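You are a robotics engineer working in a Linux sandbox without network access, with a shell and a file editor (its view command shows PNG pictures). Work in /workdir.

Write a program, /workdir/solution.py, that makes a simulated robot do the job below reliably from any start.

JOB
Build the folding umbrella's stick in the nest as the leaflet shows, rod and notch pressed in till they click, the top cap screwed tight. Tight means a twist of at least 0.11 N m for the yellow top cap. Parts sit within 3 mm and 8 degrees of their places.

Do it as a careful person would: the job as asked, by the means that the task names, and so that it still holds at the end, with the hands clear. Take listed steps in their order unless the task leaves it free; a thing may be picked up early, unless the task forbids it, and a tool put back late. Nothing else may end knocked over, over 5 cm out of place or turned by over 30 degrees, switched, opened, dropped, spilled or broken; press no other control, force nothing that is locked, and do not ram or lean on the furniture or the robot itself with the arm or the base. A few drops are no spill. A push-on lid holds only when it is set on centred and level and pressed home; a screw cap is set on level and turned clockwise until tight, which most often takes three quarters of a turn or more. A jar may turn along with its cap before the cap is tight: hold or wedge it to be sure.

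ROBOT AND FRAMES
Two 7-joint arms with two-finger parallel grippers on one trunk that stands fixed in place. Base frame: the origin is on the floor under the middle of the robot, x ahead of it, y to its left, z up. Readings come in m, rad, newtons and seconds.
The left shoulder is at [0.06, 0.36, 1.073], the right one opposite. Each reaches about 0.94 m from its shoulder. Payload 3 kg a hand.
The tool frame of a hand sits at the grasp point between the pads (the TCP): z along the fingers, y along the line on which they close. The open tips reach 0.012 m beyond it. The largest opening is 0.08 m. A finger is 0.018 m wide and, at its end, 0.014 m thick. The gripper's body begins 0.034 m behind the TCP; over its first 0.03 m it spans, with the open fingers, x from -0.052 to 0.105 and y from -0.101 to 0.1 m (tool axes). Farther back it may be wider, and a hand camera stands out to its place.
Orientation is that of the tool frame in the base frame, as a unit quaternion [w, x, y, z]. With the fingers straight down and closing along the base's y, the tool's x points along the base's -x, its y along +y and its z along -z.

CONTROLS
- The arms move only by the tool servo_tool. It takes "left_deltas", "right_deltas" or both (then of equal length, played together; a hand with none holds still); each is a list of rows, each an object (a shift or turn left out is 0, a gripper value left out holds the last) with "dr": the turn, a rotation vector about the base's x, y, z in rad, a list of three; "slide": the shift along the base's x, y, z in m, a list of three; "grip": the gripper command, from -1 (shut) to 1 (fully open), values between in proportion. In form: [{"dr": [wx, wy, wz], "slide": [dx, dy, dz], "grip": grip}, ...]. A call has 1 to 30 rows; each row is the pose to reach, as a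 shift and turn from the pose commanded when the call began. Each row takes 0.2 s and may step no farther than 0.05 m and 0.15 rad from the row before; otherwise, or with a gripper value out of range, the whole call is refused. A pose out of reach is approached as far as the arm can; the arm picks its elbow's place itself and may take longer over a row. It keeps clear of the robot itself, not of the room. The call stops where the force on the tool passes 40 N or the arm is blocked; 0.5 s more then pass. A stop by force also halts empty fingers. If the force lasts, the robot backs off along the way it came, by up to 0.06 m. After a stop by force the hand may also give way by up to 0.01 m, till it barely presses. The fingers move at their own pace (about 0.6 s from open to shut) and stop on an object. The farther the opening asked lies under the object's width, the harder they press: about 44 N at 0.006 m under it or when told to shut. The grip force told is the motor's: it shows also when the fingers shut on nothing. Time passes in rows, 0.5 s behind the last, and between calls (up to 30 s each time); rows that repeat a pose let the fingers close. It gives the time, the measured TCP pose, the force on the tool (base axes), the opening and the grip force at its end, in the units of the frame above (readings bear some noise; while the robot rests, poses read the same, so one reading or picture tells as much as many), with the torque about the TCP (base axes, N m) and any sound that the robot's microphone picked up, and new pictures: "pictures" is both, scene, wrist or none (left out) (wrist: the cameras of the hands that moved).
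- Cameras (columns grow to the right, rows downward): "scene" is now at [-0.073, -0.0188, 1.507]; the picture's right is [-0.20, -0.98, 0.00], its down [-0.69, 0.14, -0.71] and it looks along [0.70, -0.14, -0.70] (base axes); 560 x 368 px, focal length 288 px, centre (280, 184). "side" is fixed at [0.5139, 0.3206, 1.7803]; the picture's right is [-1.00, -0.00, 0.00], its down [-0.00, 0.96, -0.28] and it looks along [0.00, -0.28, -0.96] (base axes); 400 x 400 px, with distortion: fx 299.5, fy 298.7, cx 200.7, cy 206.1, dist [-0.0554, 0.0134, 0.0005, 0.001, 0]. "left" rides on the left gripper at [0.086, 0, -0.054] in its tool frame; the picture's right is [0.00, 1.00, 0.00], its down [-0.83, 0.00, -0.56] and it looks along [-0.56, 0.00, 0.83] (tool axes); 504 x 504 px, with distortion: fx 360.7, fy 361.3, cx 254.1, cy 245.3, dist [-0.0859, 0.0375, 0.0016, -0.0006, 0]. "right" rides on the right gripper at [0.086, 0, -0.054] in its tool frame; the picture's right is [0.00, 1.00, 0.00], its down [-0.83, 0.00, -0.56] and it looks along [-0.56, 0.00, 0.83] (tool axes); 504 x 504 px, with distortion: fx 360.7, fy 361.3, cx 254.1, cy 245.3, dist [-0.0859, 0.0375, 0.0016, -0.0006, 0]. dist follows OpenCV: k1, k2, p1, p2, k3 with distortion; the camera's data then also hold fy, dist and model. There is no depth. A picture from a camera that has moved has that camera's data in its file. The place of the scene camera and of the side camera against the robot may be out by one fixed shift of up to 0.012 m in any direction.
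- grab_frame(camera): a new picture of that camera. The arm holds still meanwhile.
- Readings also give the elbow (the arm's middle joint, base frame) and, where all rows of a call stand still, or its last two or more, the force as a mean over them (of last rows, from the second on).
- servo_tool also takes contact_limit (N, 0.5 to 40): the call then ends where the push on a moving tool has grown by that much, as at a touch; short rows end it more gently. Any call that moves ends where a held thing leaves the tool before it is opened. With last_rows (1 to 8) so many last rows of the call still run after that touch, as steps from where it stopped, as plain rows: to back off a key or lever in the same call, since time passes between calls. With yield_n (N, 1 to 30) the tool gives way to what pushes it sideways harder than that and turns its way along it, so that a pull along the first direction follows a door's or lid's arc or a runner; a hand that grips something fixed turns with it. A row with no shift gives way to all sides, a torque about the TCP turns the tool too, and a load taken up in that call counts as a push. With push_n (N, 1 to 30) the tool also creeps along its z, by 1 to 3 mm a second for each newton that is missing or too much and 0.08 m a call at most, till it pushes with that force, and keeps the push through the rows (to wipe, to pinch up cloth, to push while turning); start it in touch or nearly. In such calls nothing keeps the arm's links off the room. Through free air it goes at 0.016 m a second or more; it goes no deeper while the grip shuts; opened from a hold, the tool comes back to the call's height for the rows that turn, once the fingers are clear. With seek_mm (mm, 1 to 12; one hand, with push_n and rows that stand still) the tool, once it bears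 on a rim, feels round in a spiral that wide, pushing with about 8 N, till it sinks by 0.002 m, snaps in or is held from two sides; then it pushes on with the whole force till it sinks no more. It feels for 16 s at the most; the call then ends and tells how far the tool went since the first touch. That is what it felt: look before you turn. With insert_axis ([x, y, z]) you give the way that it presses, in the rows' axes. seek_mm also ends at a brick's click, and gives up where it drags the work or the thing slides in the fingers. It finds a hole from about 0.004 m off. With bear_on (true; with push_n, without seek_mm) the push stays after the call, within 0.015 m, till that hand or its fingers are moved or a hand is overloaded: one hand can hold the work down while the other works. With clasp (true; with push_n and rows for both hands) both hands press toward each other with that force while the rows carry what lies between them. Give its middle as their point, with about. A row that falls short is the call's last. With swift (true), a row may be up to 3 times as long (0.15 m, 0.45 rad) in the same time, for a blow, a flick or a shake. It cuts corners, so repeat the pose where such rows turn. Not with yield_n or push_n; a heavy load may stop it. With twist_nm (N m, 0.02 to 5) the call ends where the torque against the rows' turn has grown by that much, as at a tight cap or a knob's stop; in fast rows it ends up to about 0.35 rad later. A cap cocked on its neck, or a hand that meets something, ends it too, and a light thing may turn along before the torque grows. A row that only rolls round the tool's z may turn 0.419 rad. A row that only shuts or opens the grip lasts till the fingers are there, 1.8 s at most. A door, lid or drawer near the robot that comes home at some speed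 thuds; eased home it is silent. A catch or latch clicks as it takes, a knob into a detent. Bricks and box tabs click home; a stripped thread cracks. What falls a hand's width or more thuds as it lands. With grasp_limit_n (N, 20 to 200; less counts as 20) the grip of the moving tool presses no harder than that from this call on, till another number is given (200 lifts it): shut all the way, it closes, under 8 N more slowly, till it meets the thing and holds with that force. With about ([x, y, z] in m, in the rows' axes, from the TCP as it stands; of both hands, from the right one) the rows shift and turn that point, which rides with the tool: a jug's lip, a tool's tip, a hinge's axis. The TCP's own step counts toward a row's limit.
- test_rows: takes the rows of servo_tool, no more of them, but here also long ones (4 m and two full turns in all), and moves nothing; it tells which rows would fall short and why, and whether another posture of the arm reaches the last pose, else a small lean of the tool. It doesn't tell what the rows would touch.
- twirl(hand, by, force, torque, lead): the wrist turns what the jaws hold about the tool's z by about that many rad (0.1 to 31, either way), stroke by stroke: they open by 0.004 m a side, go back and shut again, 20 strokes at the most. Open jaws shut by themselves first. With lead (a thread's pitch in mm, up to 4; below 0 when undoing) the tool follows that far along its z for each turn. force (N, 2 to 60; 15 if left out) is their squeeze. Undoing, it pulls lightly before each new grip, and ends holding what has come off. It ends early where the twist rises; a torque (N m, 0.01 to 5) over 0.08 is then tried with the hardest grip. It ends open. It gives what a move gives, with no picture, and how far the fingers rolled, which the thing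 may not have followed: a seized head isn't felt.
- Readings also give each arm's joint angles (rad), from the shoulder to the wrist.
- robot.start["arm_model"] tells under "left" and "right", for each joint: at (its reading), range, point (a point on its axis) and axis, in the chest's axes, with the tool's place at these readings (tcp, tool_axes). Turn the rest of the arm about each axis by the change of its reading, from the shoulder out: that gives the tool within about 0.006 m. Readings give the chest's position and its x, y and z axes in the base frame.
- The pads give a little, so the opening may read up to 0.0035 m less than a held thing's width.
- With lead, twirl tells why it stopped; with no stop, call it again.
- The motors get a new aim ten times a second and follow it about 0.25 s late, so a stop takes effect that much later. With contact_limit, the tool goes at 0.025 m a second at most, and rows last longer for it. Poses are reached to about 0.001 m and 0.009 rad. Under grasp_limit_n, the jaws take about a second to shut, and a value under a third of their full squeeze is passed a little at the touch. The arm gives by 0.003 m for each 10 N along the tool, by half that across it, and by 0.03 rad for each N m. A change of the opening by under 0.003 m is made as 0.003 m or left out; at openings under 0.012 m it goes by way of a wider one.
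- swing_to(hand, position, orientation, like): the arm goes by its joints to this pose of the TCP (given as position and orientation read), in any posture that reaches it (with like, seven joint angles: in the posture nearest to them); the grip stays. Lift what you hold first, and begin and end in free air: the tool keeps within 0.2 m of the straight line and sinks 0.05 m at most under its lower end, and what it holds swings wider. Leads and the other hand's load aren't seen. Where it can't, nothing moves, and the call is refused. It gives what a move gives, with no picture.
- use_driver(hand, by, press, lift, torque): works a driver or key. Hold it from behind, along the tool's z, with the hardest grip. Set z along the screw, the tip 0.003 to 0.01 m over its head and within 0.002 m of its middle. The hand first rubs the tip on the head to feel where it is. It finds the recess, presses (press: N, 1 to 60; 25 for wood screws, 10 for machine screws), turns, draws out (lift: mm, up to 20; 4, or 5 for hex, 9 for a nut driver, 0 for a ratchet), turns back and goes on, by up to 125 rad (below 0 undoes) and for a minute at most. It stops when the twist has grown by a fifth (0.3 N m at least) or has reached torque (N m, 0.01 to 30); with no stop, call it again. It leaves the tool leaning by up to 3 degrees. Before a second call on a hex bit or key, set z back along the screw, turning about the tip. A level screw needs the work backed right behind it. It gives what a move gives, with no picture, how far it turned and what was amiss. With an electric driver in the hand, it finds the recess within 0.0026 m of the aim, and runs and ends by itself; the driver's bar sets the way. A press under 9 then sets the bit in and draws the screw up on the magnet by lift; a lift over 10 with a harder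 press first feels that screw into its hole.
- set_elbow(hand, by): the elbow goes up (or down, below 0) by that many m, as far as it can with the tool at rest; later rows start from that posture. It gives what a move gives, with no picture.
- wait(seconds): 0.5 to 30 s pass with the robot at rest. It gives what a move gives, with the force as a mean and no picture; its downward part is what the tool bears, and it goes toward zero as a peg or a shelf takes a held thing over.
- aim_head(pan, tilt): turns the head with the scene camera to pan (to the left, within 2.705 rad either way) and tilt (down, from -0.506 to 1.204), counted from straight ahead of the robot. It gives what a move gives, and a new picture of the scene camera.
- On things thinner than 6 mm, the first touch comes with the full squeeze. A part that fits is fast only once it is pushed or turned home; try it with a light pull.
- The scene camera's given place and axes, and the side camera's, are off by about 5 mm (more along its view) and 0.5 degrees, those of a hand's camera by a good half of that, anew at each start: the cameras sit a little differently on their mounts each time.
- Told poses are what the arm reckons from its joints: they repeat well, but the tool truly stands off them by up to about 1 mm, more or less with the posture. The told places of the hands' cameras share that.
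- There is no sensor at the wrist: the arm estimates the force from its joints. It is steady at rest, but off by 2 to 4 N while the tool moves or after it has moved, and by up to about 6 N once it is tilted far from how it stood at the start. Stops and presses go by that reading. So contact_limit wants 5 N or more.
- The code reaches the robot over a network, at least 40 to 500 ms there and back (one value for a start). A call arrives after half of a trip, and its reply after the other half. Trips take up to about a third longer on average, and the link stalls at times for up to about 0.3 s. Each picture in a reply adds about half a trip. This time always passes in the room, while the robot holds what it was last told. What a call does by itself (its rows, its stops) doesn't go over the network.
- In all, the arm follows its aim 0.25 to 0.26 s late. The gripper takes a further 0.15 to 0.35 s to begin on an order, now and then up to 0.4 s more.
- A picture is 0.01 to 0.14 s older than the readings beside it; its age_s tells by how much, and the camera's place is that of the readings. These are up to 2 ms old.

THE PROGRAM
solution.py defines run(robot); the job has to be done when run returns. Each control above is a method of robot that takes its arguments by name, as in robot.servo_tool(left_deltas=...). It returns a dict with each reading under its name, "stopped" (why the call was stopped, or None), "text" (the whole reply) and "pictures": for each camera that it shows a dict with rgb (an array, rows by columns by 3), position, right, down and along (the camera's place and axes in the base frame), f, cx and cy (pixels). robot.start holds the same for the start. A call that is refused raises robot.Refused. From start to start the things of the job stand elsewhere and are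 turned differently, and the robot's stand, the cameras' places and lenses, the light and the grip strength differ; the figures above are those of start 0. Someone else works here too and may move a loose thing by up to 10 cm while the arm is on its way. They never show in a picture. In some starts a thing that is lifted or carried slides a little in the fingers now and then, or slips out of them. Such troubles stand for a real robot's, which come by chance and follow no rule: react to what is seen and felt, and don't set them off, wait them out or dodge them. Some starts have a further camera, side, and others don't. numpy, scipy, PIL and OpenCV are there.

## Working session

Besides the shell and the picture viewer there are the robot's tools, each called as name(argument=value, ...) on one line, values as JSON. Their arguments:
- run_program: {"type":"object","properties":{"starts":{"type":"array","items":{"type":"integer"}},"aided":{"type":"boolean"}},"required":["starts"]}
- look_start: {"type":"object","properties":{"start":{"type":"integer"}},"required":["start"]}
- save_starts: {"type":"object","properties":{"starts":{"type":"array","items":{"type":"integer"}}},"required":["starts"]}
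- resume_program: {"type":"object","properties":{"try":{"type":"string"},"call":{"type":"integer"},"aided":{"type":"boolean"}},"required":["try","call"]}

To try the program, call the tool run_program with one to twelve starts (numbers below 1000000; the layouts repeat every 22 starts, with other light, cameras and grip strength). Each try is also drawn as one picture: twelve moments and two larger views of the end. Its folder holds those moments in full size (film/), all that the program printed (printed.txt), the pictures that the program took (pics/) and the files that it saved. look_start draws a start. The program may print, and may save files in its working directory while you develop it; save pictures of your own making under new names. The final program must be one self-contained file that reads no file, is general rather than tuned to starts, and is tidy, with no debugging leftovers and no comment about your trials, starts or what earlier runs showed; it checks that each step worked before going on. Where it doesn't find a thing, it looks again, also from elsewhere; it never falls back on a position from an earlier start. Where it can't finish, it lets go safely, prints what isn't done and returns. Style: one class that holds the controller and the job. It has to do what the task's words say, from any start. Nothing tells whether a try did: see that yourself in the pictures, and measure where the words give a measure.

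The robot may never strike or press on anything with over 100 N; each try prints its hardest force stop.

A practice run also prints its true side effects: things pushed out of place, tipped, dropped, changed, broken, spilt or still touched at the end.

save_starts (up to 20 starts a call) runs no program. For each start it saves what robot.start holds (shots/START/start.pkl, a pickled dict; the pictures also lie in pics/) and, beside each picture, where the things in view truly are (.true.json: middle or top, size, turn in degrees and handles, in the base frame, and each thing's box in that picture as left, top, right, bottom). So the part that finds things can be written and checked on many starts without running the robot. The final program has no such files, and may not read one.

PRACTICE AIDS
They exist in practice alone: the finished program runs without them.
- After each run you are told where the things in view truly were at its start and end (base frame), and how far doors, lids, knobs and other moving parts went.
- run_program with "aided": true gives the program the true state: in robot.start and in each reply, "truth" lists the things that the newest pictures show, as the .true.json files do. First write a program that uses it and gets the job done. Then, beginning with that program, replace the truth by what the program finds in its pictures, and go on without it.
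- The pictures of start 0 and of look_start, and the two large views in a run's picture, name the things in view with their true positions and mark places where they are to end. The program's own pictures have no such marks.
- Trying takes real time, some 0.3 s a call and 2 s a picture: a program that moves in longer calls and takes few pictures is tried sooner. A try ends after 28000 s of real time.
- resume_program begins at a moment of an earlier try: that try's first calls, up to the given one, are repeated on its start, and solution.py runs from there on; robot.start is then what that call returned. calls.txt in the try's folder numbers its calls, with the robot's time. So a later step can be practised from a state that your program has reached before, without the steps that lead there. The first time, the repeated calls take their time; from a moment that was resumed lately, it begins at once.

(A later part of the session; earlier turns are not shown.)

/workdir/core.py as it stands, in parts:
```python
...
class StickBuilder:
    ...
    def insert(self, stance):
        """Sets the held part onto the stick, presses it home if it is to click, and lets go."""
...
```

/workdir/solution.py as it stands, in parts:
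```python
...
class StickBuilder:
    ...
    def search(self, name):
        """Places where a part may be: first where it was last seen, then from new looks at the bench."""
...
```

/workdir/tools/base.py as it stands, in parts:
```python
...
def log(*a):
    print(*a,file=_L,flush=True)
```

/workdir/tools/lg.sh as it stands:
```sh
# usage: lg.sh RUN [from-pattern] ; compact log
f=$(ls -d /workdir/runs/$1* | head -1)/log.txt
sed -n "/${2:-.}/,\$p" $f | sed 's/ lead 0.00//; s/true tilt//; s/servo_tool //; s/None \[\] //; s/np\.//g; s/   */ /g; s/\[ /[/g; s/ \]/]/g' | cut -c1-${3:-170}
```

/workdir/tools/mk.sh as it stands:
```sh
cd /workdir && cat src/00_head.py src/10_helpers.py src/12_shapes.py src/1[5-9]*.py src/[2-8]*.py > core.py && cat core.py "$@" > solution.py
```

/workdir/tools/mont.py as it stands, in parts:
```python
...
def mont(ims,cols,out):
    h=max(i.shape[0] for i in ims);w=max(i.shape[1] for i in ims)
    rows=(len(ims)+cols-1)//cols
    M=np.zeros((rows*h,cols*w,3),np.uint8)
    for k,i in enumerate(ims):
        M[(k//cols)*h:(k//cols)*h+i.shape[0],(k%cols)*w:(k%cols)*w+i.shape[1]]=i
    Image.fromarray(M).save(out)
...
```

resume_program(try="055_start48", call=307)

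```text
start 48: the program ran to its end; ended at 644 s after 26 calls; force stops 1, the hardest at 40 N; side effects: stick cap is still touched; picture: runs/057_start48/film.png
truly, at the start (base frame, m): yellow handle middle [0.794, -0.01, 0.743], turned -28.0 degrees; silver tube middle [0.723, -0.011, 0.784], turned -89.0 degrees; black tube middle [0.724, -0.071, 0.787], turned -89.0 degrees; blue runner middle [0.663, -0.185, 0.733], turned 91.0 degrees; white rosette middle [0.646, -0.072, 0.744], turned -89.0 degrees; thin inner rod middle [0.722, 0.049, 0.792], turned -89.0 degrees; grey notch middle [0.64, 0.118, 0.732], turned 109.0 degrees; yellow top cap middle [0.567, -0.045, 0.728], turned -26.0 degrees; stick leaflet middle [0.681, 0.5, 0.853], turned -88.0 degrees; handle nest middle [0.72, 0.18, 0.736], turned -90.0 degrees; stretcher middle [0.828, 0.339, 0.721], turned to 0.0 degrees (shut 0.0, open 165.0); stretcher middle [0.846, 0.335, 0.721], turned to 0.0 degrees (shut 0.0, open 165.0); stretcher middle [0.862, 0.331, 0.721], turned to 0.0 degrees (shut 0.0, open 165.0); stretcher middle [0.88, 0.339, 0.721], turned to 0.0 degrees (shut 0.0, open 165.0); umbrella rib middle [0.825, 0.484, 0.721], turned -90.0 degrees; stretcher middle [0.896, 0.335, 0.721], turned to 0.0 degrees (shut 0.0, open 165.0)
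truly, at the end (base frame, m): yellow handle middle [0.72, 0.18, 0.761], turned 16.0 degrees; silver tube middle [0.72, 0.18, 0.836], turned -92.0 degrees; black tube middle [0.72, 0.18, 0.846], turned -122.0 degrees; blue runner middle [0.72, 0.18, 0.816], turned -139.0 degrees; white rosette middle [0.72, 0.18, 0.911], turned -30.0 degrees; thin inner rod middle [0.72, 0.18, 0.822], turned -119.0 degrees; grey notch middle [0.72, 0.18, 0.906], turned -127.0 degrees; yellow top cap middle [0.567, -0.045, 0.729], turned -25.0 degrees; stick parts board middle [0.683, -0.041, 0.737], turned -89.0 degrees; handle nest middle [0.72, 0.18, 0.736], turned -90.0 degrees; handle of the blue end nippers middle [0.854, -0.093, 0.725], turned to 15.0 degrees (shut 0.0, open 15.0); blue end nippers middle [0.872, -0.1, 0.725], turned -118.0 degrees; single notch middle [0.905, 0.08, 0.726], turned -60.0 degrees; single notch middle [0.905, 0.125, 0.726], turned -75.0 degrees; single notch middle [0.905, 0.17, 0.726], turned -90.0 degrees; single runner middle [0.95, 0.08, 0.742], turned -50.0 degrees
truly, parts that move: stretcher turns from 0 (shut) to 165 (open) degrees: 0 at the start, 0 to 0 on the way, 0 at the end; stretcher turns from 0 (shut) to 165 (open) degrees: 0 at the start, 0 to 0 on the way, 0 at the end; stretcher turns from 0 (shut) to 165 (open) degrees: 0 at the start, 0 to 0 on the way, 0 at the end; stretcher turns from 0 (shut) to 165 (open) degrees: 0 at the start, 0 to 0 on the way, 0 at the end; stretcher turns from 0 (shut) to 165 (open) degrees: 0 at the start, 0 to 0 on the way, 0 at the end; handle of the blue end nippers turns from 0 (shut) to 15 (open) degrees: 15 at the start, 15 to 15 on the way, 15 at the end; stretcher turns from 0 (shut)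 to 165 (open) degrees: 0 at the start, 0 to 0 on the way, 0 at the end; stretcher turns from 0 (shut) to 165 (open) degrees: 0 at the start, 0 to 0 on the way, 0 at the end
start None [0.5663, -0.0451, 0.732] [-1.4, 0.7, 1.3] 0.0348 []
shut stopped in row 1 (left hand): the force on the tool passed its limit at 40 N (the readings [0.5664, -0.0454, 0.7321] [-0.4, 1.7, -1.0] 0.0242 [' 1,']
shut stopped in row 2 (left hand): the held thing left the tool; the commanded pose is now the  [0.5662, -0.0453, 0.7322] [-0.8, 1.4, -1.4] 0.0242 [' 1,']
shut None [0.5663, -0.0453, 0.7322] [-0.9, 1.4, -1.3] 0.0242 [' 1,']
feel 0 stopped in row 7 (left hand): the force on the tool changed by as much as was asked; the c [0.5662, -0.0457, 0.7323] [1.4, 0.5, 1.5] 0.0353 [' 1,']
 shut None [0.5662, -0.0457, 0.7322] [1.2, 0.7, 0.2] 0.0242 [' 1,']
feel 0 None [0.566, -0.0456, 0.7323] [0.0, 0.4, 0.5] 0.0353 [' 1,']
 shut None [0.5664, -0.046, 0.7325] [0.4, -0.3, 2.7] 0.0242 [' 1,']
feel 0.0005 None [0.5662, -0.0453, 0.7323] [-3.0, 2.6, 1.8] 0.0355 [' 1,']
 back None [0.5661, -0.0453, 0.7323] [-1.7, 1.6, -2.4] 0.0353 [' 1,']
 shut None [0.5661, -0.0453, 0.7323] [-0.9, 1.7, -3.2] 0.0242 [' 1,']
feel 0.0005 stopped in row 8 (left hand): the force on the tool changed by as much as was asked; the c [0.5663, -0.0454, 0.7324] [-1.3, -0.2, -0.2] 0.0353 [' 1,']
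 back None [0.5664, -0.0454, 0.7324] [-1.3, -0.2, -0.2] 0.0353 [' 1,']
 shut None [0.5663, -0.0454, 0.7324] [-1.4, -0.2, -0.2] 0.0242 [' 1,']
feel 0.0005 None [0.5661, -0.0454, 0.7322] [0.6, -0.6, 1.8] 0.0353 [' 1,']
 back None [0.5661, -0.0453, 0.7322] [1.2, -0.9, -1.0] 0.0352 [' 1,']
 shut None [0.5661, -0.0453, 0.7322] [0.2, -0.6, -1.7] 0.0242 [' 1,']
```

```bash
cd /workdir && cp v/final_b.py solution.py && md5sum solution.py
```

```text
5e8ff52a5f1025f7cfe327e706916bbc  solution.py
```

View /workdir/runs/055_start46/film.png

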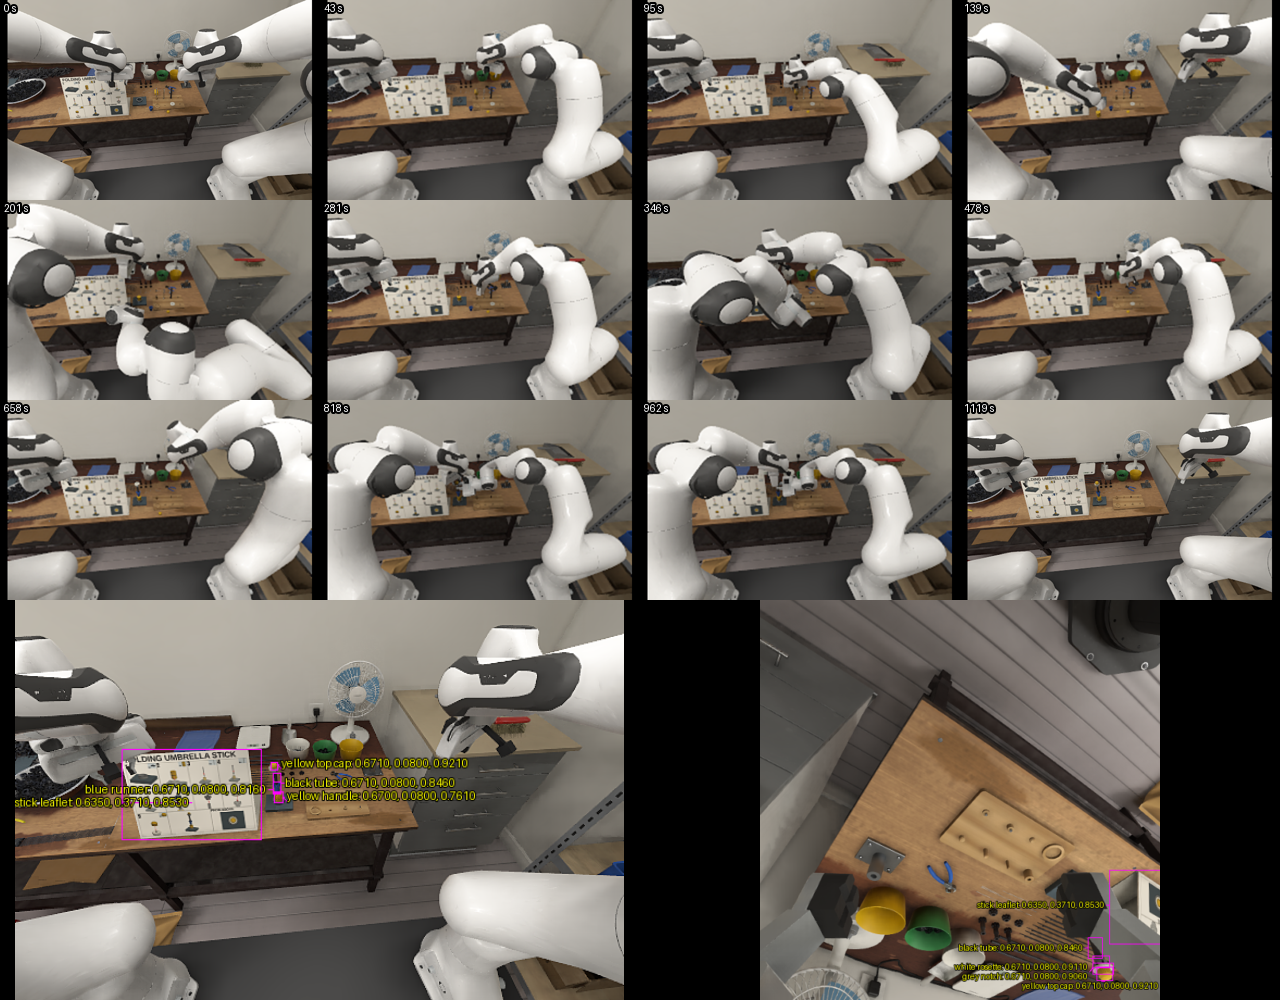

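View /workdir/runs/055_start54/film.png

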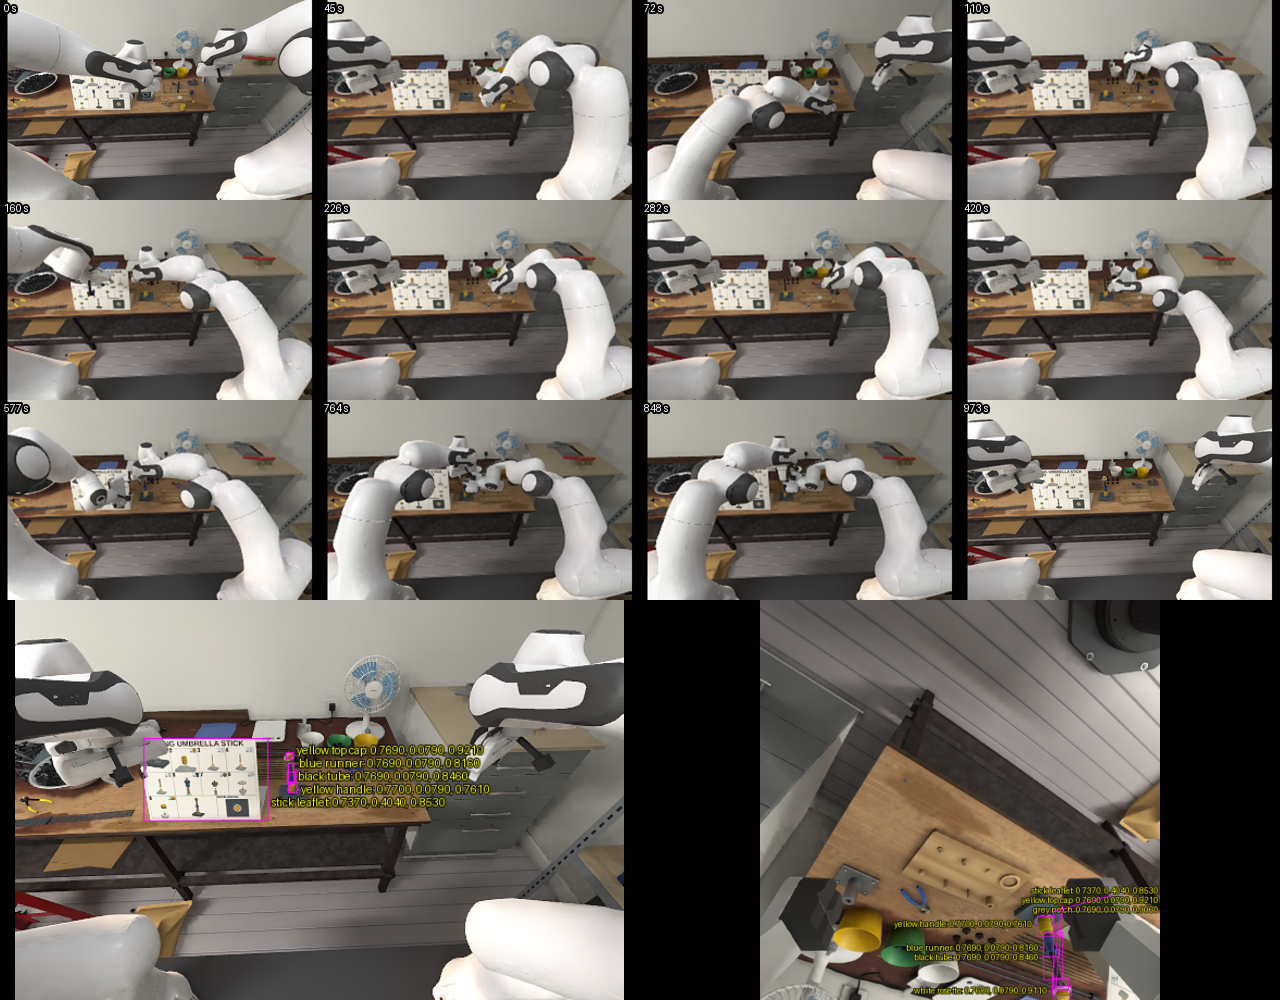

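```bash
cd /workdir && for s in 46 52 54; do echo "== $s"; ls runs/055_start$s/pics | grep png | tr '\n' ' ' | sed 's/.png//g; s/_left/l/g; s/_right/r/g'; echo; done; cat tools/mont.py | head -30
```

```text
== 46
000l 000r 000_scene 000_side 007l 010l 016r 020r 023r 027r 033r 040r 044r 049r 074l 080l 086l 104l 104r 111l 111r 124r 138l 138r 140l 140r 150l 150r 159r 173l 173r 175l 175r 181l 181r 190r 203l 203r 206l 206r 212l 212r 221r 224r 232l 248l 248r 250l 250r 257l 257r 267r 270r 272r 274r 279r 290l 290r 293l 293r 302l 302r 311r 313r 315r 318r 320r 322r 326r 340l 340r 343l 343r 345l 345r 351l 351r 358r 361r 367l 370l 375r 378r 382r 384r 387r 392r 399l 410l 410r 412l 412r 418l 418r 426r 434l 527l 527r 
== 52
000l 000r 000_scene 000_side 007l 010l 016r 020r 022r 025r 028r 039l 051l 055l 062r 066r 069r 072r 077r 087l 103l 103r 110l 110r 119l 133l 133r 143l 143r 152l 166l 166r 173l 173r 182l 195l 195r 202l 202r 211l 214l 219l 232l 232r 234l 234r 240l 240r 246r 248r 254l 265l 265r 276l 276r 283l 297l 297r 304l 304r 308r 312r 316r 329l 329r 335l 335r 345r 352l 418l 418r 
== 54
000l 000r 000_scene 000_side 007l 009l 016r 020r 022r 026r 028r 037l 053l 053r 061l 061r 071r 084l 084r 096l 096r 105r 117l 117r 124l 124r 132r 144l 144r 151l 151r 156r 159r 164r 179l 182l 188r 191r 194r 198r 202r 209r 218r 233l 233r 235l 235r 241l 241r 247r 249r 256l 270l 270r 280l 280r 288r 300l 300r 307l 307r 312r 314r 317r 329l 329r 331l 331r 337l 337r 347r 355l 435l 435r 
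import pickle,json,sys,numpy as np,cv2,glob
from PIL import Image
def mont(ims,cols,out):
    h=max(i.shape[0] for i in ims);w=max(i.shape[1] for i in ims)
    rows=(len(ims)+cols-1)//cols
    M=np.zeros((rows*h,cols*w,3),np.uint8)
    for k,i in enumerate(ims):
        M[(k//cols)*h:(k//cols)*h+i.shape[0],(k%cols)*w:(k%cols)*w+i.shape[1]]=i
    Image.fromarray(M).save(out)
if __name__=='__main__':
    cam=sys.argv[1]; ids=[int(a) for a in sys.argv[3:]]
    ims=[]
    for i in ids:
        s=pickle.load(open(f'shots/{i}/start.pkl','rb'))
        im=s['pictures'][cam]['rgb'].copy()
        cv2.putText(im,str(i),(5,20),0,0.7,(255,0,0),2)
        ims.append(im)
    mont(ims,3,sys.argv[2])
```

```bash
cd /workdir && python - <<'EOF'
import sys; sys.path.insert(0,'tools')
from mont import mont
import numpy as np, cv2
from PIL import Image
ims=[]
for n in '311_right 313_right 315_right 318_right 320_right 322_right 326_right 358_right 361_right 367_left 370_left 375_right 378_right 382_right 384_right 387_right 392_right 399_left'.split():
    im=np.array(Image.open(f'runs/055_start46/pics/{n}.png').convert('RGB').resize((252,252)))
    cv2.putText(im,n,(4,16),0,.55,(255,0,0),2); ims.append(im)
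mont(ims,6,'m46.png')
EOF
```

```text
(no output)
```

View /workdir/m46.png

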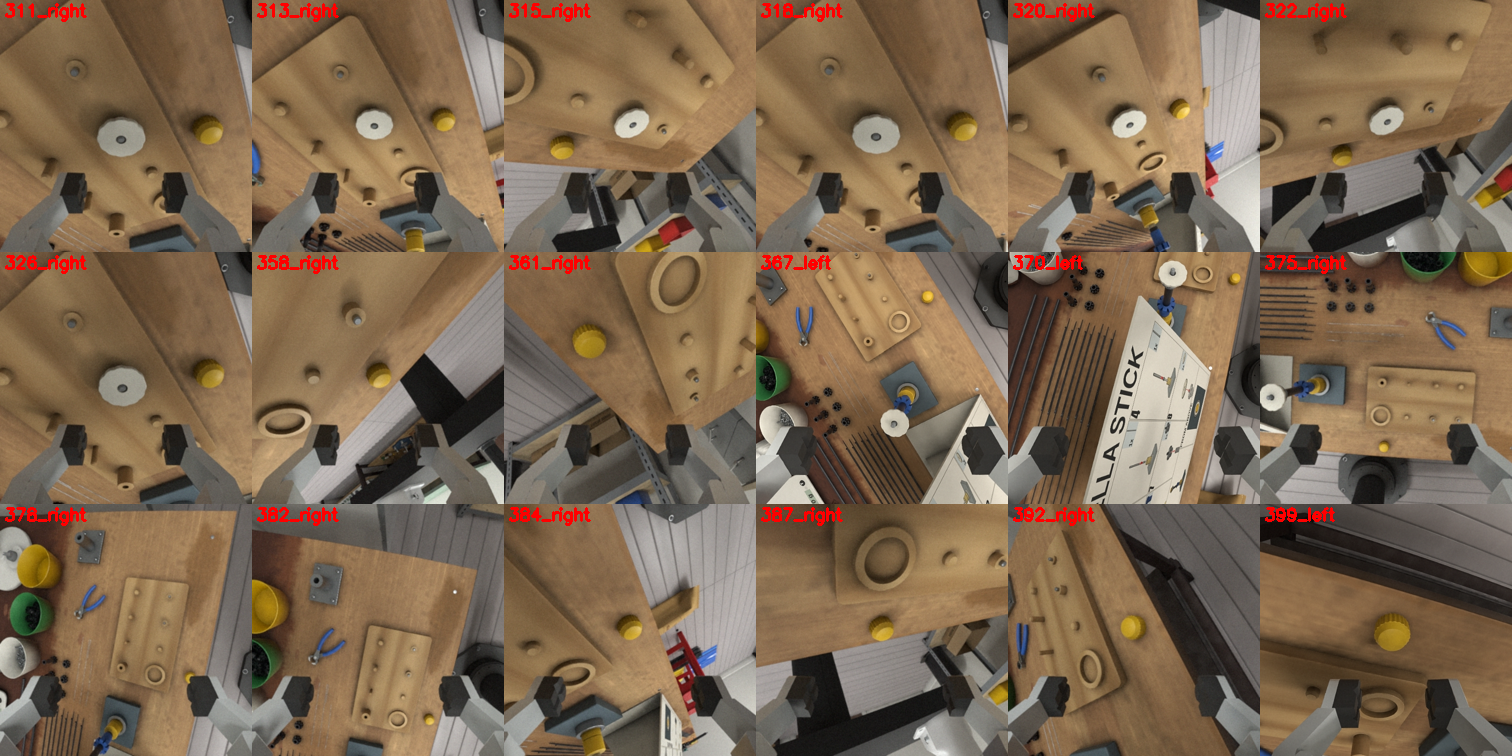

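```bash
cd /workdir && python - <<'EOF'
import glob,re,collections,numpy as np
D=collections.defaultdict(list)
for f in sorted(glob.glob('runs/0[2-4]*/log.txt')):
    L=open(f).read().split('\n')
    for i,l in enumerate(L):
        m=re.search(r'reach_for (.*)',l)
        if m and i+1<len(L):
            for k in L[i+1:i+4]:
                s=re.search(r'fit %s .* s ([\d.]+) .*?(?:err \[(.*?)\])? ?(true|moved)'%m.group(1).strip(),k)
                if s:
                    e=re.search(r'err \[(.*?)\]',k); e=np.linalg.norm([float(x) for x in e.group(1).split()]) if e else np.nan
                    D[m.group(1).strip()].append((float(s.group(1)),round(float(e),1))); break
for k,v in D.items():
    v.sort(); print(k,len(v),'median',v[len(v)//2][0],v[:9])
EOF
grep -n "def fit" -A75 solution.py; grep -n "def photograph" -A22 solution.py; grep -n '"rosette"' solution.py; cat tools/base.py | head -40
```

```text
handle 48 median 0.61 [(0.07, 31.2), (0.11, 31.5), (0.48, 0.9), (0.49, 1.2), (0.51, 0.8), (0.51, 1.0), (0.53, 1.1), (0.54, 0.8), (0.55, 1.2)]
rod 42 median 0.43 [(0.29, 1.3), (0.31, 3.2), (0.33, 0.7), (0.36, 1.2), (0.36, 2.6), (0.37, 0.7), (0.39, 0.5), (0.39, 0.7), (0.41, 0.3)]
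silver tube 33 median 0.5 [(0.35, 2.0), (0.39, 1.2), (0.43, 1.3), (0.44, 1.3), (0.45, 0.9), (0.46, 0.7), (0.47, 0.7), (0.48, 0.5), (0.48, 0.6)]
black tube 32 median 0.58 [(0.47, 1.4), (0.48, 0.9), (0.48, 0.9), (0.49, 1.2), (0.49, 1.5), (0.5, 0.9), (0.51, 1.1), (0.52, 0.9), (0.53, 1.1)]
runner 32 median 0.55 [(0.46, 0.5), (0.46, 1.2), (0.47, 1.5), (0.48, 0.9), (0.48, 1.0), (0.51, 0.6), (0.51, 0.7), (0.52, 0.8), (0.52, 0.9)]
notch 99 median 0.41 [(0.09, 83.4), (0.11, 40.0), (0.31, 1.3), (0.32, 1.8), (0.33, 0.5), (0.33, 0.6), (0.33, 1.4), (0.35, 0.8), (0.35, 0.8)]
rosette 32 median 0.61 [(0.45, 1.5), (0.46, 0.4), (0.47, 0.9), (0.49, 1.0), (0.51, 0.6), (0.53, 1.3), (0.54, 0.4), (0.55, 1.1), (0.58, 0.6)]
cap 94 median 0.47 [(0.16, 5.6), (0.16, 5.6), (0.16, 5.7), (0.16, 5.9), (0.17, 6.3), (0.18, 5.5), (0.18, 6.1), (0.19, 5.7), (0.19, 5.9)]
713:    def fit(self, thing, views, ways, slack=0.0, others=(), zoom=0.0):
714-        """Lays a body's outline over the edges in the views.
715-
716-        The pose may be off in the given ways, and each picture by about slack pixels and by the
717-        share zoom in scale. The result also tells the share of the outline that lies on edges
718-        (support) and each picture's offset.
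719-        """
720-        views = [Record(**vars(view)) for view in views]
721-        size = len(ways) + 3 * len(views)
722-        total = np.zeros(size)
723-        for widths in ([2.5, 1.8, 1.2], [1.4, 1.0, 0.8], [0.9, 0.8, 0.8]):
724-            rough, middle = widths[0] > 2, on_axis(thing, 0.5)
725-            slope, found, strength, weight = self.edge_terms(thing, views, ways, slack, zoom, others, rough)
726-            tries = self.likely_steps(slope, found, strength, weight) if rough else np.zeros((1, size))
727-            for width in np.repeat(widths, 2):
728-                miss = (tries @ slope.T)[:, :, None] - found
729-                pull = strength * np.exp(-0.5 * (miss / width) ** 2)
730-                worth = np.log1p(pull.max(2) / 0.15) @ weight - 2 * np.sum((total + tries) ** 2, 1)
731-                share = pull * (weight / (pull.sum(2) + 0.15))[:, :, None]
732-                normal = (slope.T * share.sum(2)[:, None]) @ slope + np.eye(size)
733-                tries = rotated(np.linalg.inv(normal), np.sum(share * found, 2) @ slope - total)
734-            best = np.argmax(worth)
735-            total += tries[best]
736-            change = tries[best, :len(ways)] @ ways
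737-            spin = turn(change[3:])
738-            thing = body(thing.name, middle + change[:3] + spin @ (thing.p - middle), R=spin @ thing.R)
739-            for view, step in zip(views, tries[best, len(ways):].reshape(-1, 3)):
740-                view.offset, view.p = view.offset + slack * step[:2], view.p + zoom * step[2] * (middle - view.p)
741-        thing.support = pull[best].max(1) @ weight / (weight.sum() + 5)
742-        thing.offsets = [view.offset for view in views]
743-        return thing
744-
745-    def edge_terms(self, thing, views, ways, slack, zoom, others, wide):
746-        """For all outline points: how each unknown moves it along its normal, and the edges near it."""
747-        terms, middle = [], on_axis(thing, 0.5)
748-        for k, view in enumerate(views):
749-            points, pixels, normals, weight = self.outline(view, thing, others)
750-            moves = ways[:, None, :3] + np.cross(ways[:, None, 3:], points - middle)
751-            slope = np.zeros((len(points), len(ways) + 3 * len(views)))
752-            slope[:, :len(ways)] = np.sum((self.project(view, points + 0.01 * moves) - pixels) * normals, 2).T * 100
753-            outward = np.sum((pixels - self.project(view, middle)) * normals, 1)
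754-            slope[:, len(ways) + 3 * k:len(ways) + 3 * k + 3] = np.column_stack([slack * normals, zoom * outward])
755-            terms.append((view, pixels, normals, slope, weight / max(1, weight.sum() / 60)))
756-        slope = np.vstack([term[3] for term in terms])
757-        reach = np.clip(2.5 * np.linalg.norm(slope, axis=1).max(initial=0) + 3, 5, 45) if wide else 5
758-        edges = [self.edges_near(view, pixels, normals, reach) for view, pixels, normals, _, _ in terms]
759-        found, strength = (np.vstack(column) for column in zip(*edges))
760-        return slope, found, strength, np.concatenate([term[4] for term in terms])
761-
762-    def likely_steps(self, slope, found, strength, weight):
763-        """A few changes of the unknowns that bring much of the outline near to edges."""
764-        some = np.arange(0, len(slope), 1 + len(slope) // 250)
765-        scale = np.arange(-60.0, 61.0)
766-        tries = self.random.normal(size=(3000, slope.shape[1])) * self.random.uniform(0.3, 1.3, (3000, 1))
767-        for width, keep in ((3.0, 40), (2.0, 10)):
768-            near = strength[some, :, None] * np.exp(-0.5 * ((scale - found[some, :, None]) / width) ** 2)
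769-            table = np.log1p(near.max(1) / 0.15) * weight[some, None] * len(slope) / max(len(some), 1)
770-            moved = np.clip(np.rint(tries @ slope[some].T), -60, 60).astype(int) + 60
771-            worth = table[np.arange(len(some)), moved].sum(1) - 2 * np.sum(tries ** 2, 1)
772-            best = tries[np.argsort(-worth)[:keep]]
773-            jitter = np.minimum(2.5 / (np.abs(slope).max(0, initial=0) + 1e-9), 0.5)
774-            tries = np.repeat(best, 50, 0) + jitter * self.random.normal(size=(50 * keep, slope.shape[1]))
775-        return np.vstack([np.zeros(slope.shape[1]), best])
776-
777-    def calibrate(self, hand, views):
778-        """Finds how the camera sits on its mount from where it shows the open pads."""
779-        errors = []
780-        for view in views:
781-            p, R, _ = view.hands[list(OTHER).index(hand)]
782-            pads = self.fit(body("pads", p, R=R), [view], freedom(R.T * 3.5 * MM))
783-            errors.append((pads.support, (p - pads.p) @ R))
784-        good = [error for support, error in errors if support > max(errors, key=lambda e: e[0])[0] - 0.1]
785-        self.arms[hand].eye_error = self.arms[hand].eye_error + np.median(good, 0)
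786-        for view in views:
787-            view.p = view.p + view.hands[list(OTHER).index(hand)][1] @ np.median(good, 0)
788-
607:    def photograph(self, *hands):
608-        """New views from these hands' cameras."""
609-        still = {hand + "_deltas": [{"slide": [0.0, 0.0, 0.0]}] for hand in hands}
610-        pictures = self.call("servo_tool", pictures="wrist", **still)["pictures"]
611-        return [self.view(hand, pictures.get(hand) or self.robot.grab_frame(camera=hand)["pictures"][hand])
612-                for hand in hands]
613-
614-    def view(self, hand, picture):
615-        """A picture with its camera's pose, its gradients and the hands that may hide things in it."""
616-        arm, (p, R) = self.arms[hand], self.pose(hand)
617-        smooth = from_light(arm.gain * to_light(cv2.GaussianBlur(np.asarray(picture["rgb"], np.float32), (0, 0), 0.7)))
618-        slopes = [cv2.Sobel(smooth, -1, dx, 1 - dx) / 8 for dx in (1, 0)]
619-        return Record(hand=hand, posture=self.joints(hand),
620-                      p=p + R @ (arm.eye + arm.eye_error), R=R @ arm.eye_axes, offset=np.zeros(2),
621-                      focal=np.array([picture["f"], picture.get("fy", picture["f"])]),
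622-                      centre=np.array([picture["cx"], picture["cy"]]), lens=picture.get("dist", np.zeros(5)),
623-                      size=np.array(smooth.shape[1::-1]), rgb=smooth, slopes=slopes, masks={},
624-                      grain=2.0 * np.median(np.linalg.norm(slopes[0], axis=2)) + 1.5,
625-                      hands=[(*self.pose(h), self.opening(h)) for h in OTHER])
626-
627-    @staticmethod
628-    def project(view, points):
629-        """Pixels of points; far outside the picture for those behind or beside the camera."""
201:    "rosette": shape([(18.6, 0), (18.6, 4)], [(3.9, 0), (3.9, 4)]),
261:REVERSIBLE = ("rod", "rosette")
264:            "black tube": MM * np.array([40, -30, 0]), "rosette": MM * np.array([-38, -30, 10])}
285:    "rosette": part("notch", 171, 37.2, (2, 5, 8, 9.5), "white", 14, 21),
999:        for _, rosette in self.blobs(views, "rosette")[:3]:
1001:            places = rosette * [1, 1, 0] + (self.bench + BOARD_TOP) * Z - axes @ (ON_BOARD["rosette"] * [1, 1, 0])
1372:        world, best = self.world(without=("notch", "rosette", "cap")), Record(cost=np.inf)
import numpy as np, cv2, json, pickle
from scipy.spatial.transform import Rotation as Rot
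from PIL import Image
CAM_P=np.array([0.086,0,-0.054])
CAM_R=np.array([[0,1,0],[-0.8263,0,-0.5632],[-0.5632,0,0.8263]]).T
def unit(v):
    v=np.asarray(v,float); return v/np.linalg.norm(v)
def frame(z,y):
    z=unit(z); y=np.asarray(y,float); y=unit(y-z*(y@z)); return np.column_stack([np.cross(y,z),y,z])
def down(yaw): return Rot.from_euler('z',yaw).as_matrix()@frame([0,0,-1],[0,1,0])
class Bot:
    def __init__(s,robot):
        s.r=robot; s.st=dict(robot.start); s.n=0
    def up(s,r):
        s.st.update(r); return r
    def pose(s,h):
        q=s.st[h+'_orientation']
        return np.array(s.st[h+'_position']),Rot.from_quat([q[1],q[2],q[3],q[0]]).as_matrix()
    def go(s,h,p,R=None,grip=None,v=0.045,w=0.14,hold=0,**kw):
        p0,R0=s.pose(h)
        if R is None: R=R0
        d=np.asarray(p)-p0; rv=Rot.from_matrix(R@R0.T).as_rotvec()
        n=int(max(1,np.ceil(np.linalg.norm(d)/v),np.ceil(np.linalg.norm(rv)/w)))
        if n>28:
            s.go(h,p0+d/2,Rot.from_rotvec(rv/2).as_matrix()@R0,grip,v,w,**kw)
            return s.go(h,p,R,grip,v,w,hold,**kw)
        rows=[{'slide':(d*(i+1)/n).tolist(),'dr':(rv*(i+1)/n).tolist()} for i in range(n)]
        rows+= [dict(rows[-1]) for _ in range(hold)]
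        if grip is not None:
            for r in rows: r['grip']=grip
        r=s.up(s.r.servo_tool(**{h+'_deltas':rows},**kw))
        p1,R1=s.pose(h)
        log(h,'go',np.round(p,4),'err',np.round((p1-p)*1000,1),np.round(np.degrees(Rot.from_matrix(R1@R.T).magnitude()),2),'F',r[h+'_ft_force'],'open',r[h+'_opening'],'q',r[h+'_joint angles'],r['stopped'])
        return r
    def campose(s,eye,target,right):
        a=unit(np.asarray(target)-eye); r=np.asarray(right,float); r=unit(r-a*(r@a))
        C=np.column_stack([r,np.cross(a,r),a]); R=C@CAM_R.T
        R=Rot.from_matrix(R).as_matrix()
        return np.asarray(eye)-R@CAM_P,R
    def pic(s,h,name=None):
```

```bash
cd /workdir && grep -l "fit cap .* s 0.1[6-9]" runs/0[2-4]*/log.txt; sh tools/mk.sh tools/dev.py
```

```text
runs/025_start15/log.txt
runs/025_start6/log.txt
runs/031_start20/log.txt
```

run_program(starts=[46], aided=true)

```text
start 46: the program ran to its end; ended at 563 s after 201 calls; force stops 0; side effects: runner1 tipped; runner2 tipped; runner2 was pushed out of place; runner1 was pushed out of place; picture: runs/058_start46/film.png
truly, at the start (base frame, m): yellow handle middle [0.759, -0.063, 0.736], turned -88.0 degrees; silver tube middle [0.68, -0.12, 0.784], turned -90.0 degrees; black tube middle [0.68, -0.18, 0.787], turned -90.0 degrees; blue runner middle [0.573, -0.008, 0.738], turned 60.0 degrees; white rosette middle [0.602, -0.18, 0.744], turned -90.0 degrees; thin inner rod middle [0.68, -0.06, 0.792], turned -90.0 degrees; grey notch middle [0.748, -0.189, 0.735], turned 30.0 degrees; yellow top cap middle [0.54, -0.137, 0.728], turned -70.0 degrees; stick leaflet middle [0.635, 0.371, 0.853], turned -90.0 degrees; handle nest middle [0.67, 0.08,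 0.736], turned -90.0 degrees; stick parts board middle [0.64, -0.15, 0.737], turned -90.0 degrees; stretcher middle [0.778, 0.239, 0.721], turned to 0.0 degrees (shut 0.0, open 165.0); stretcher middle [0.796, 0.235, 0.721], turned to 0.0 degrees (shut 0.0, open 165.0); stretcher middle [0.812, 0.231, 0.721], turned to 0.0 degrees (shut 0.0, open 165.0); stretcher middle [0.83, 0.239, 0.721], turned to 0.0 degrees (shut 0.0, open 165.0); stretcher middle [0.846, 0.235, 0.721], turned to 0.0 degrees (shut 0.0, open 165.0)
truly, at the end (base frame, m): yellow handle middle [0.935, 0.056, 0.736], turned 96.0 degrees; silver tube middle [0.68, -0.12, 0.784], turned -90.0 degrees; black tube middle [0.68, -0.18, 0.787], turned -90.0 degrees; blue runner middle [0.573, -0.008, 0.738], turned 60.0 degrees; white rosette middle [0.602, -0.18, 0.744], turned -90.0 degrees; thin inner rod middle [0.68, -0.06, 0.792], turned -90.0 degrees; grey notch middle [0.748, -0.189, 0.735], turned 30.0 degrees; yellow top cap middle [0.54, -0.137, 0.728], turned -70.0 degrees; stick leaflet middle [0.635, 0.371, 0.853], turned -90.0 degrees
truly, parts that move: stretcher turns from 0 (shut) to 165 (open) degrees: 0 at the start, 0 to 0 on the way, 0 at the end; stretcher turns from 0 (shut) to 165 (open) degrees: 0 at the start, 0 to 0 on the way, 0 at the end; stretcher turns from 0 (shut) to 165 (open) degrees: 0 at the start, 0 to 0 on the way, 0 at the end; stretcher turns from 0 (shut) to 165 (open) degrees: 0 at the start, 0 to 0 on the way, 0 at the end; stretcher turns from 0 (shut) to 165 (open) degrees: 0 at the start, 0 to 0 on the way, 0 at the end; handle of the blue end nippers turns from 0 (shut) to 15 (open) degrees: 15 at the start, 15 to 15 on the way, 15 at the end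; desk fan vanes turns from 0 (shut) to 180 (open) degrees: 0 at the start, 0 to 0 on the way, 0 at the end; spare end of the long tie wire turns from -130 (shut) to 130 (open) degrees: 0 at the start, 0 to 0 on the way, 0 at the end
Trying again: the left arm was stopped: stopped (left hand): the held thing left the tool; the commanded pose is now the measured one.
Trying again: no hand can get at the handle.
Trying again: no hand can get at the handle.
Trying again: no hand can get at the handle.
Trying again: no hand can get at the handle.
Trying again: no hand can get at the handle.
Trying again: no hand can get at the handle.
Trying again: no hand can get at the handle.
Trying again: no hand can get at the handle.
Giving up: the handle could not be put on. Not done: handle, rod, silver tube, black tube, runner, notch, rosette, cap.
```

```bash
cd /workdir && cp v/final_b.py solution.py && d=$(ls -d runs/*_start46 | tail -1) && echo $d && sh tools/lg.sh $(basename $d) . 140 | grep -A1 "reach_for\|inspect\|TROUBLE" | grep -v "^--\|reach_for\|plan \|pick \|=====" | head -50
```

```text
runs/058_start46
 31 62 inspect handle [735.98 -63.48 736.87] tilt 90.4 s 0.58 lead 0.20 err [-0.03 0.2 0.73] 90
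 35 77 fit handle [736.32 -63.48 736.74] tilt 90.4 s 0.55 err [0.31 0.2 0.59] 90 moved [0.34 -0. -0.14] off [0. 0.]
 58 127 inspect handle [521.77 83.12 720.63] tilt 0.1 s 0.70 lead 0.21 err [0.71 0.12 0.63] 0
 63 138 fit handle [521.83 83.12 720.69] tilt 0.1 s 0.67 err [0.77 0.12 0.69] 0 moved [0.06 -0. 0.06] off [0. 0.]
 69 150 TROUBLE the left arm was stopped: stopped (left hand): the held thing left the tool; the commanded pose is now the measured one 
 69 150 empty_hands
105 228 inspect handle [912.36 54.09 736.71] tilt 90.2 s 0.62 lead 0.04 err [0.22 0.57 0.65] 90
105 228 TROUBLE no hand can get at the handle 
105 228 empty_hands
119 273 inspect handle [912.22 53.88 736.84] tilt 90.3 s 0.63 lead 0.06 err [0.08 0.37 0.71] 90
119 273 TROUBLE no hand can get at the handle 
119 273 empty_hands
133 318 inspect handle [912.31 53.9 736.69] tilt 90.1 s 0.62 lead 0.04 err [0.18 0.38 0.64] 90
133 318 TROUBLE no hand can get at the handle 
133 318 empty_hands
147 362 inspect handle [912.39 54.25 736.83] tilt 90.3 s 0.62 lead 0.04 err [0.26 0.69 0.71] 90
147 362 TROUBLE no hand can get at the handle 
147 362 empty_hands
161 406 inspect handle [912.3 53.94 736.8] tilt 90.3 s 0.63 lead 0.05 err [0.16 0.42 0.69] 90
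161 406 TROUBLE no hand can get at the handle 
161 406 empty_hands
171 443 inspect handle [912.31 54.14 736.72] tilt 90.2 s 0.63 lead 0.08 err [0.17 0.65 0.65] 90
171 443 TROUBLE no hand can get at the handle 
171 443 empty_hands
182 486 inspect handle [912.35 54.02 736.75] tilt 90.2 s 0.62 lead 0.09 err [0.21 0.54 0.67] 90
182 486 TROUBLE no hand can get at the handle 
182 486 empty_hands
197 542 inspect handle [912.44 53.96 736.76] tilt 90.2 s 0.62 lead 0.05 err [0.31 0.42 0.67] 90
197 542 TROUBLE no hand can get at the handle 
197 542 empty_hands
197 542 TROUBLE the handle could not be put on 
197 542 empty_hands
```

```bash
cd /workdir && sh tools/lg.sh 058_start46 . 190 | sed -n '/ 58 127/,/105 228/p' | head -24; sed -n 60,72p runs/058_start46/calls.txt; grep -n "def route" -A98 solution.py | sed -n '10,98p'
```

```text
 58 127 inspect handle [521.77 83.12 720.63] tilt 0.1 s 0.70 lead 0.21 err [0.71 0.12 0.63] 0
 58 127 plan left stick cost 0.35 (0.13,0.22) lean 0 foot [0. 0. 33.5] to [669.33 80.65 772.1] tilt 0 1s
 58 127 pick handle
 58 127 reach_for handle
 63 138 fit handle [521.83 83.12 720.69] tilt 0.1 s 0.67 err [0.77 0.12 0.69] 0 moved [0.06 -0. 0.06] off [0. 0.]
 65 141 . left [521.9 83.7 754.6] F [0.5 0.6 2.7] open 41.9
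 67 144 insert
 69 150 . swing_to left stopped (left hand): the held thing left the tool; the commanded pose is now the measured one ['heard: thud'] [691.7 57.4 970.3] F [0.2 -1.3 1.6] open 0.0
 69 150 TROUBLE the left arm was stopped: stopped (left hand): the held thing left the tool; the commanded pose is now the measured one 
 69 150 empty_hands
 69 150 let_go left
 71 153 overview_again
 88 181 candidates handle [909.77 54.43 736.56] tilt 88.7 s 0.60 lead 0.18 err [-2.36 0.84 1.09] 90 handle [669.33 80.65 738.6] tilt 0.0 s 0.00 err [-265.67 24.65 25.6] true tilt 90
105 228 inspect handle [912.36 54.09 736.71] tilt 90.2 s 0.62 lead 0.04 err [0.22 0.57 0.65] 90
60 132.1 s swing_to
61 135.6 s swing_to
62 136.8 s swing_to
63 137.7 s servo_tool
64 139.0 s servo_tool
65 141.1 s servo_tool
66 142.6 s servo_tool
67 144.4 s servo_tool
68 147.2 s swing_to
69 149.5 s swing_to
70 151.2 s servo_tool
71 152.9 s servo_tool
72 154.3 s servo_tool
519-            return self.clearance(hand, q, *surroundings) - wanted
520-
521-        def clear(a, b):
522-            q = a + np.outer(spaced(0, 1, 0.035 / max(np.abs((b - a) * JOINT_LEVER).max(), 0.035)), b - a)
523-            return all(spare(some).min() >= -slack for some in (q[len(q) // 8::4], q))
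524-
525-        def joined(tree, stop):
526-            chain = min(tree, key=lambda chain: np.linalg.norm((chain[-1] - stop) * JOINT_LEVER))
527-            if clear(chain[-1], stop):
528-                tree.append(chain + [stop])
529-                return tree[-1]
530-
531-        def shortened(chain):
532-            far = next((k for k in range(len(chain) - 1, 1, -1) if clear(chain[0], chain[k])), 1)
533-            return [(chain[0], chain[far])] + (shortened(chain[far:]) if far < len(chain) - 1 else [])
534-
535-        arm, trees = self.arms[hand], ([[ends[0]]], [[ends[1]]])
536-        for count, slack in ((0, 0.0), (12, 0.0), (25, 0.0), (25, 0.005), (25, 0.01)):
537-            stops = np.vstack([goal, arm.rest, *arm.trail, *[self.stopovers(hand, q, count) for q in ends]])
538-            stops = stops[spare(stops) >= -slack]
539-            for stop in stops[np.argsort(cdist(stops * JOINT_LEVER, ends * JOINT_LEVER).sum(1))]:
540-                out, back = (joined(tree, stop) for tree in trees)
541-                if out and back:
542-                    return shortened(out + back[-2::-1])
543-        return None
544-
545-    def travel(self, hand, goal):
546-        legs = self.route(hand, goal)
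547-        if not legs:
548-            raise RuntimeError(f"the {hand} arm has no clear way")
549-        self.follow(hand, legs)
550-
551-    def follow(self, hand, legs):
552-        """Takes the arm from posture to posture, in swings short enough to stay on the checked way."""
553-        self.arms[hand].trail = [a for a, _ in legs]
554-        for a, b in legs:
555-            reach = np.abs((b - a) * JOINT_LEVER).max()
556-            if reach < 0.005:
557-                continue
558-            for share in spaced(0, 1, 0.7 / reach)[1:]:
559-                q = a + share * (b - a)
560-                _, _, tcp, tool = self.chain(hand, q[None])
561-                x, y, z, w = Rotation.from_matrix(tool[0]).as_quat().tolist()
562-                try:
563-                    reply = self.call("swing_to", hand=hand, position=tcp[0].tolist(), orientation=[w, x, y, z],
564-                                      like=q.tolist())
565-                except self.robot.Refused:
566-                    reply = self.glide(hand, tcp[0], tool[0], step=0.04)
567-                if reply["stopped"]:
568-                    raise RuntimeError(f"the {hand} arm was stopped: {reply['stopped']}")
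569-
570-    def park(self, hand):
571-        rest = self.arms[hand].rest
572-        if np.linalg.norm(self.pose(hand)[0] - self.chain(hand, rest[None])[2][0]) > 0.02:
573-            legs = self.route(hand, rest)
574-            if not legs:
575-                self.travel(OTHER[hand], self.arms[OTHER[hand]].rest)
576-            self.follow(hand, legs) if legs else self.travel(hand, rest)
577-
578-    def aim_camera(self, hand, eyes, target, price=0.0, margin=0.02, also=()):
579-        """Points the hand's camera at the target from one of the places. Tells whether it could.
580-
581-        Each place has its price. The arm keeps the margin from all things and from further balls.
582-        """
583-        arm, world = self.arms[hand], np.vstack([self.world(hand), *also])
584-        index, roll = grid(np.arange(len(eyes)), np.arange(12) * np.pi / 6)
585-        R = axes_from((target - eyes)[index], -Z + 0.01 * X) @ turn(np.outer(roll, Z)) @ arm.eye_axes.T
586-        p, price = eyes[index] - R @ arm.eye, np.broadcast_to(price, len(eyes))[index]
587-        order = np.array([k for k in np.argsort(price) if R[k, 2, 2] < 0.1])
588-        options = []
589-        for batch in np.array_split(order, len(order) // 60 + 1):
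590-            if options and price[batch[0]] > min(cost for cost, _ in options) - 0.6:
591-                break
592-            batch = batch[self.hand_clearance(p[batch], R[batch], WIDE_OPEN, world) > margin]
593-            if len(batch):
594-                q, cost = self.solve(hand, p[batch], R[batch])
595-                cost += price[batch] + 0.25 * np.linalg.norm((q - self.joints(hand)) * JOINT_LEVER, axis=1)
596-                good = np.isfinite(cost) & (self.clearance(hand, q, WIDE_OPEN, world) > margin)
597-                options += zip(cost[good], q[good])
598-        for _, q in sorted(options, key=lambda option: option[0])[:4]:
599-            legs = self.route(hand, q)
600-            if legs:
601-                self.follow(hand, legs)
602-                return True
603-        return False
604-
605-    # ---------------------------------------------------------------- seeing
606-
607-    def photograph(self, *hands):
```

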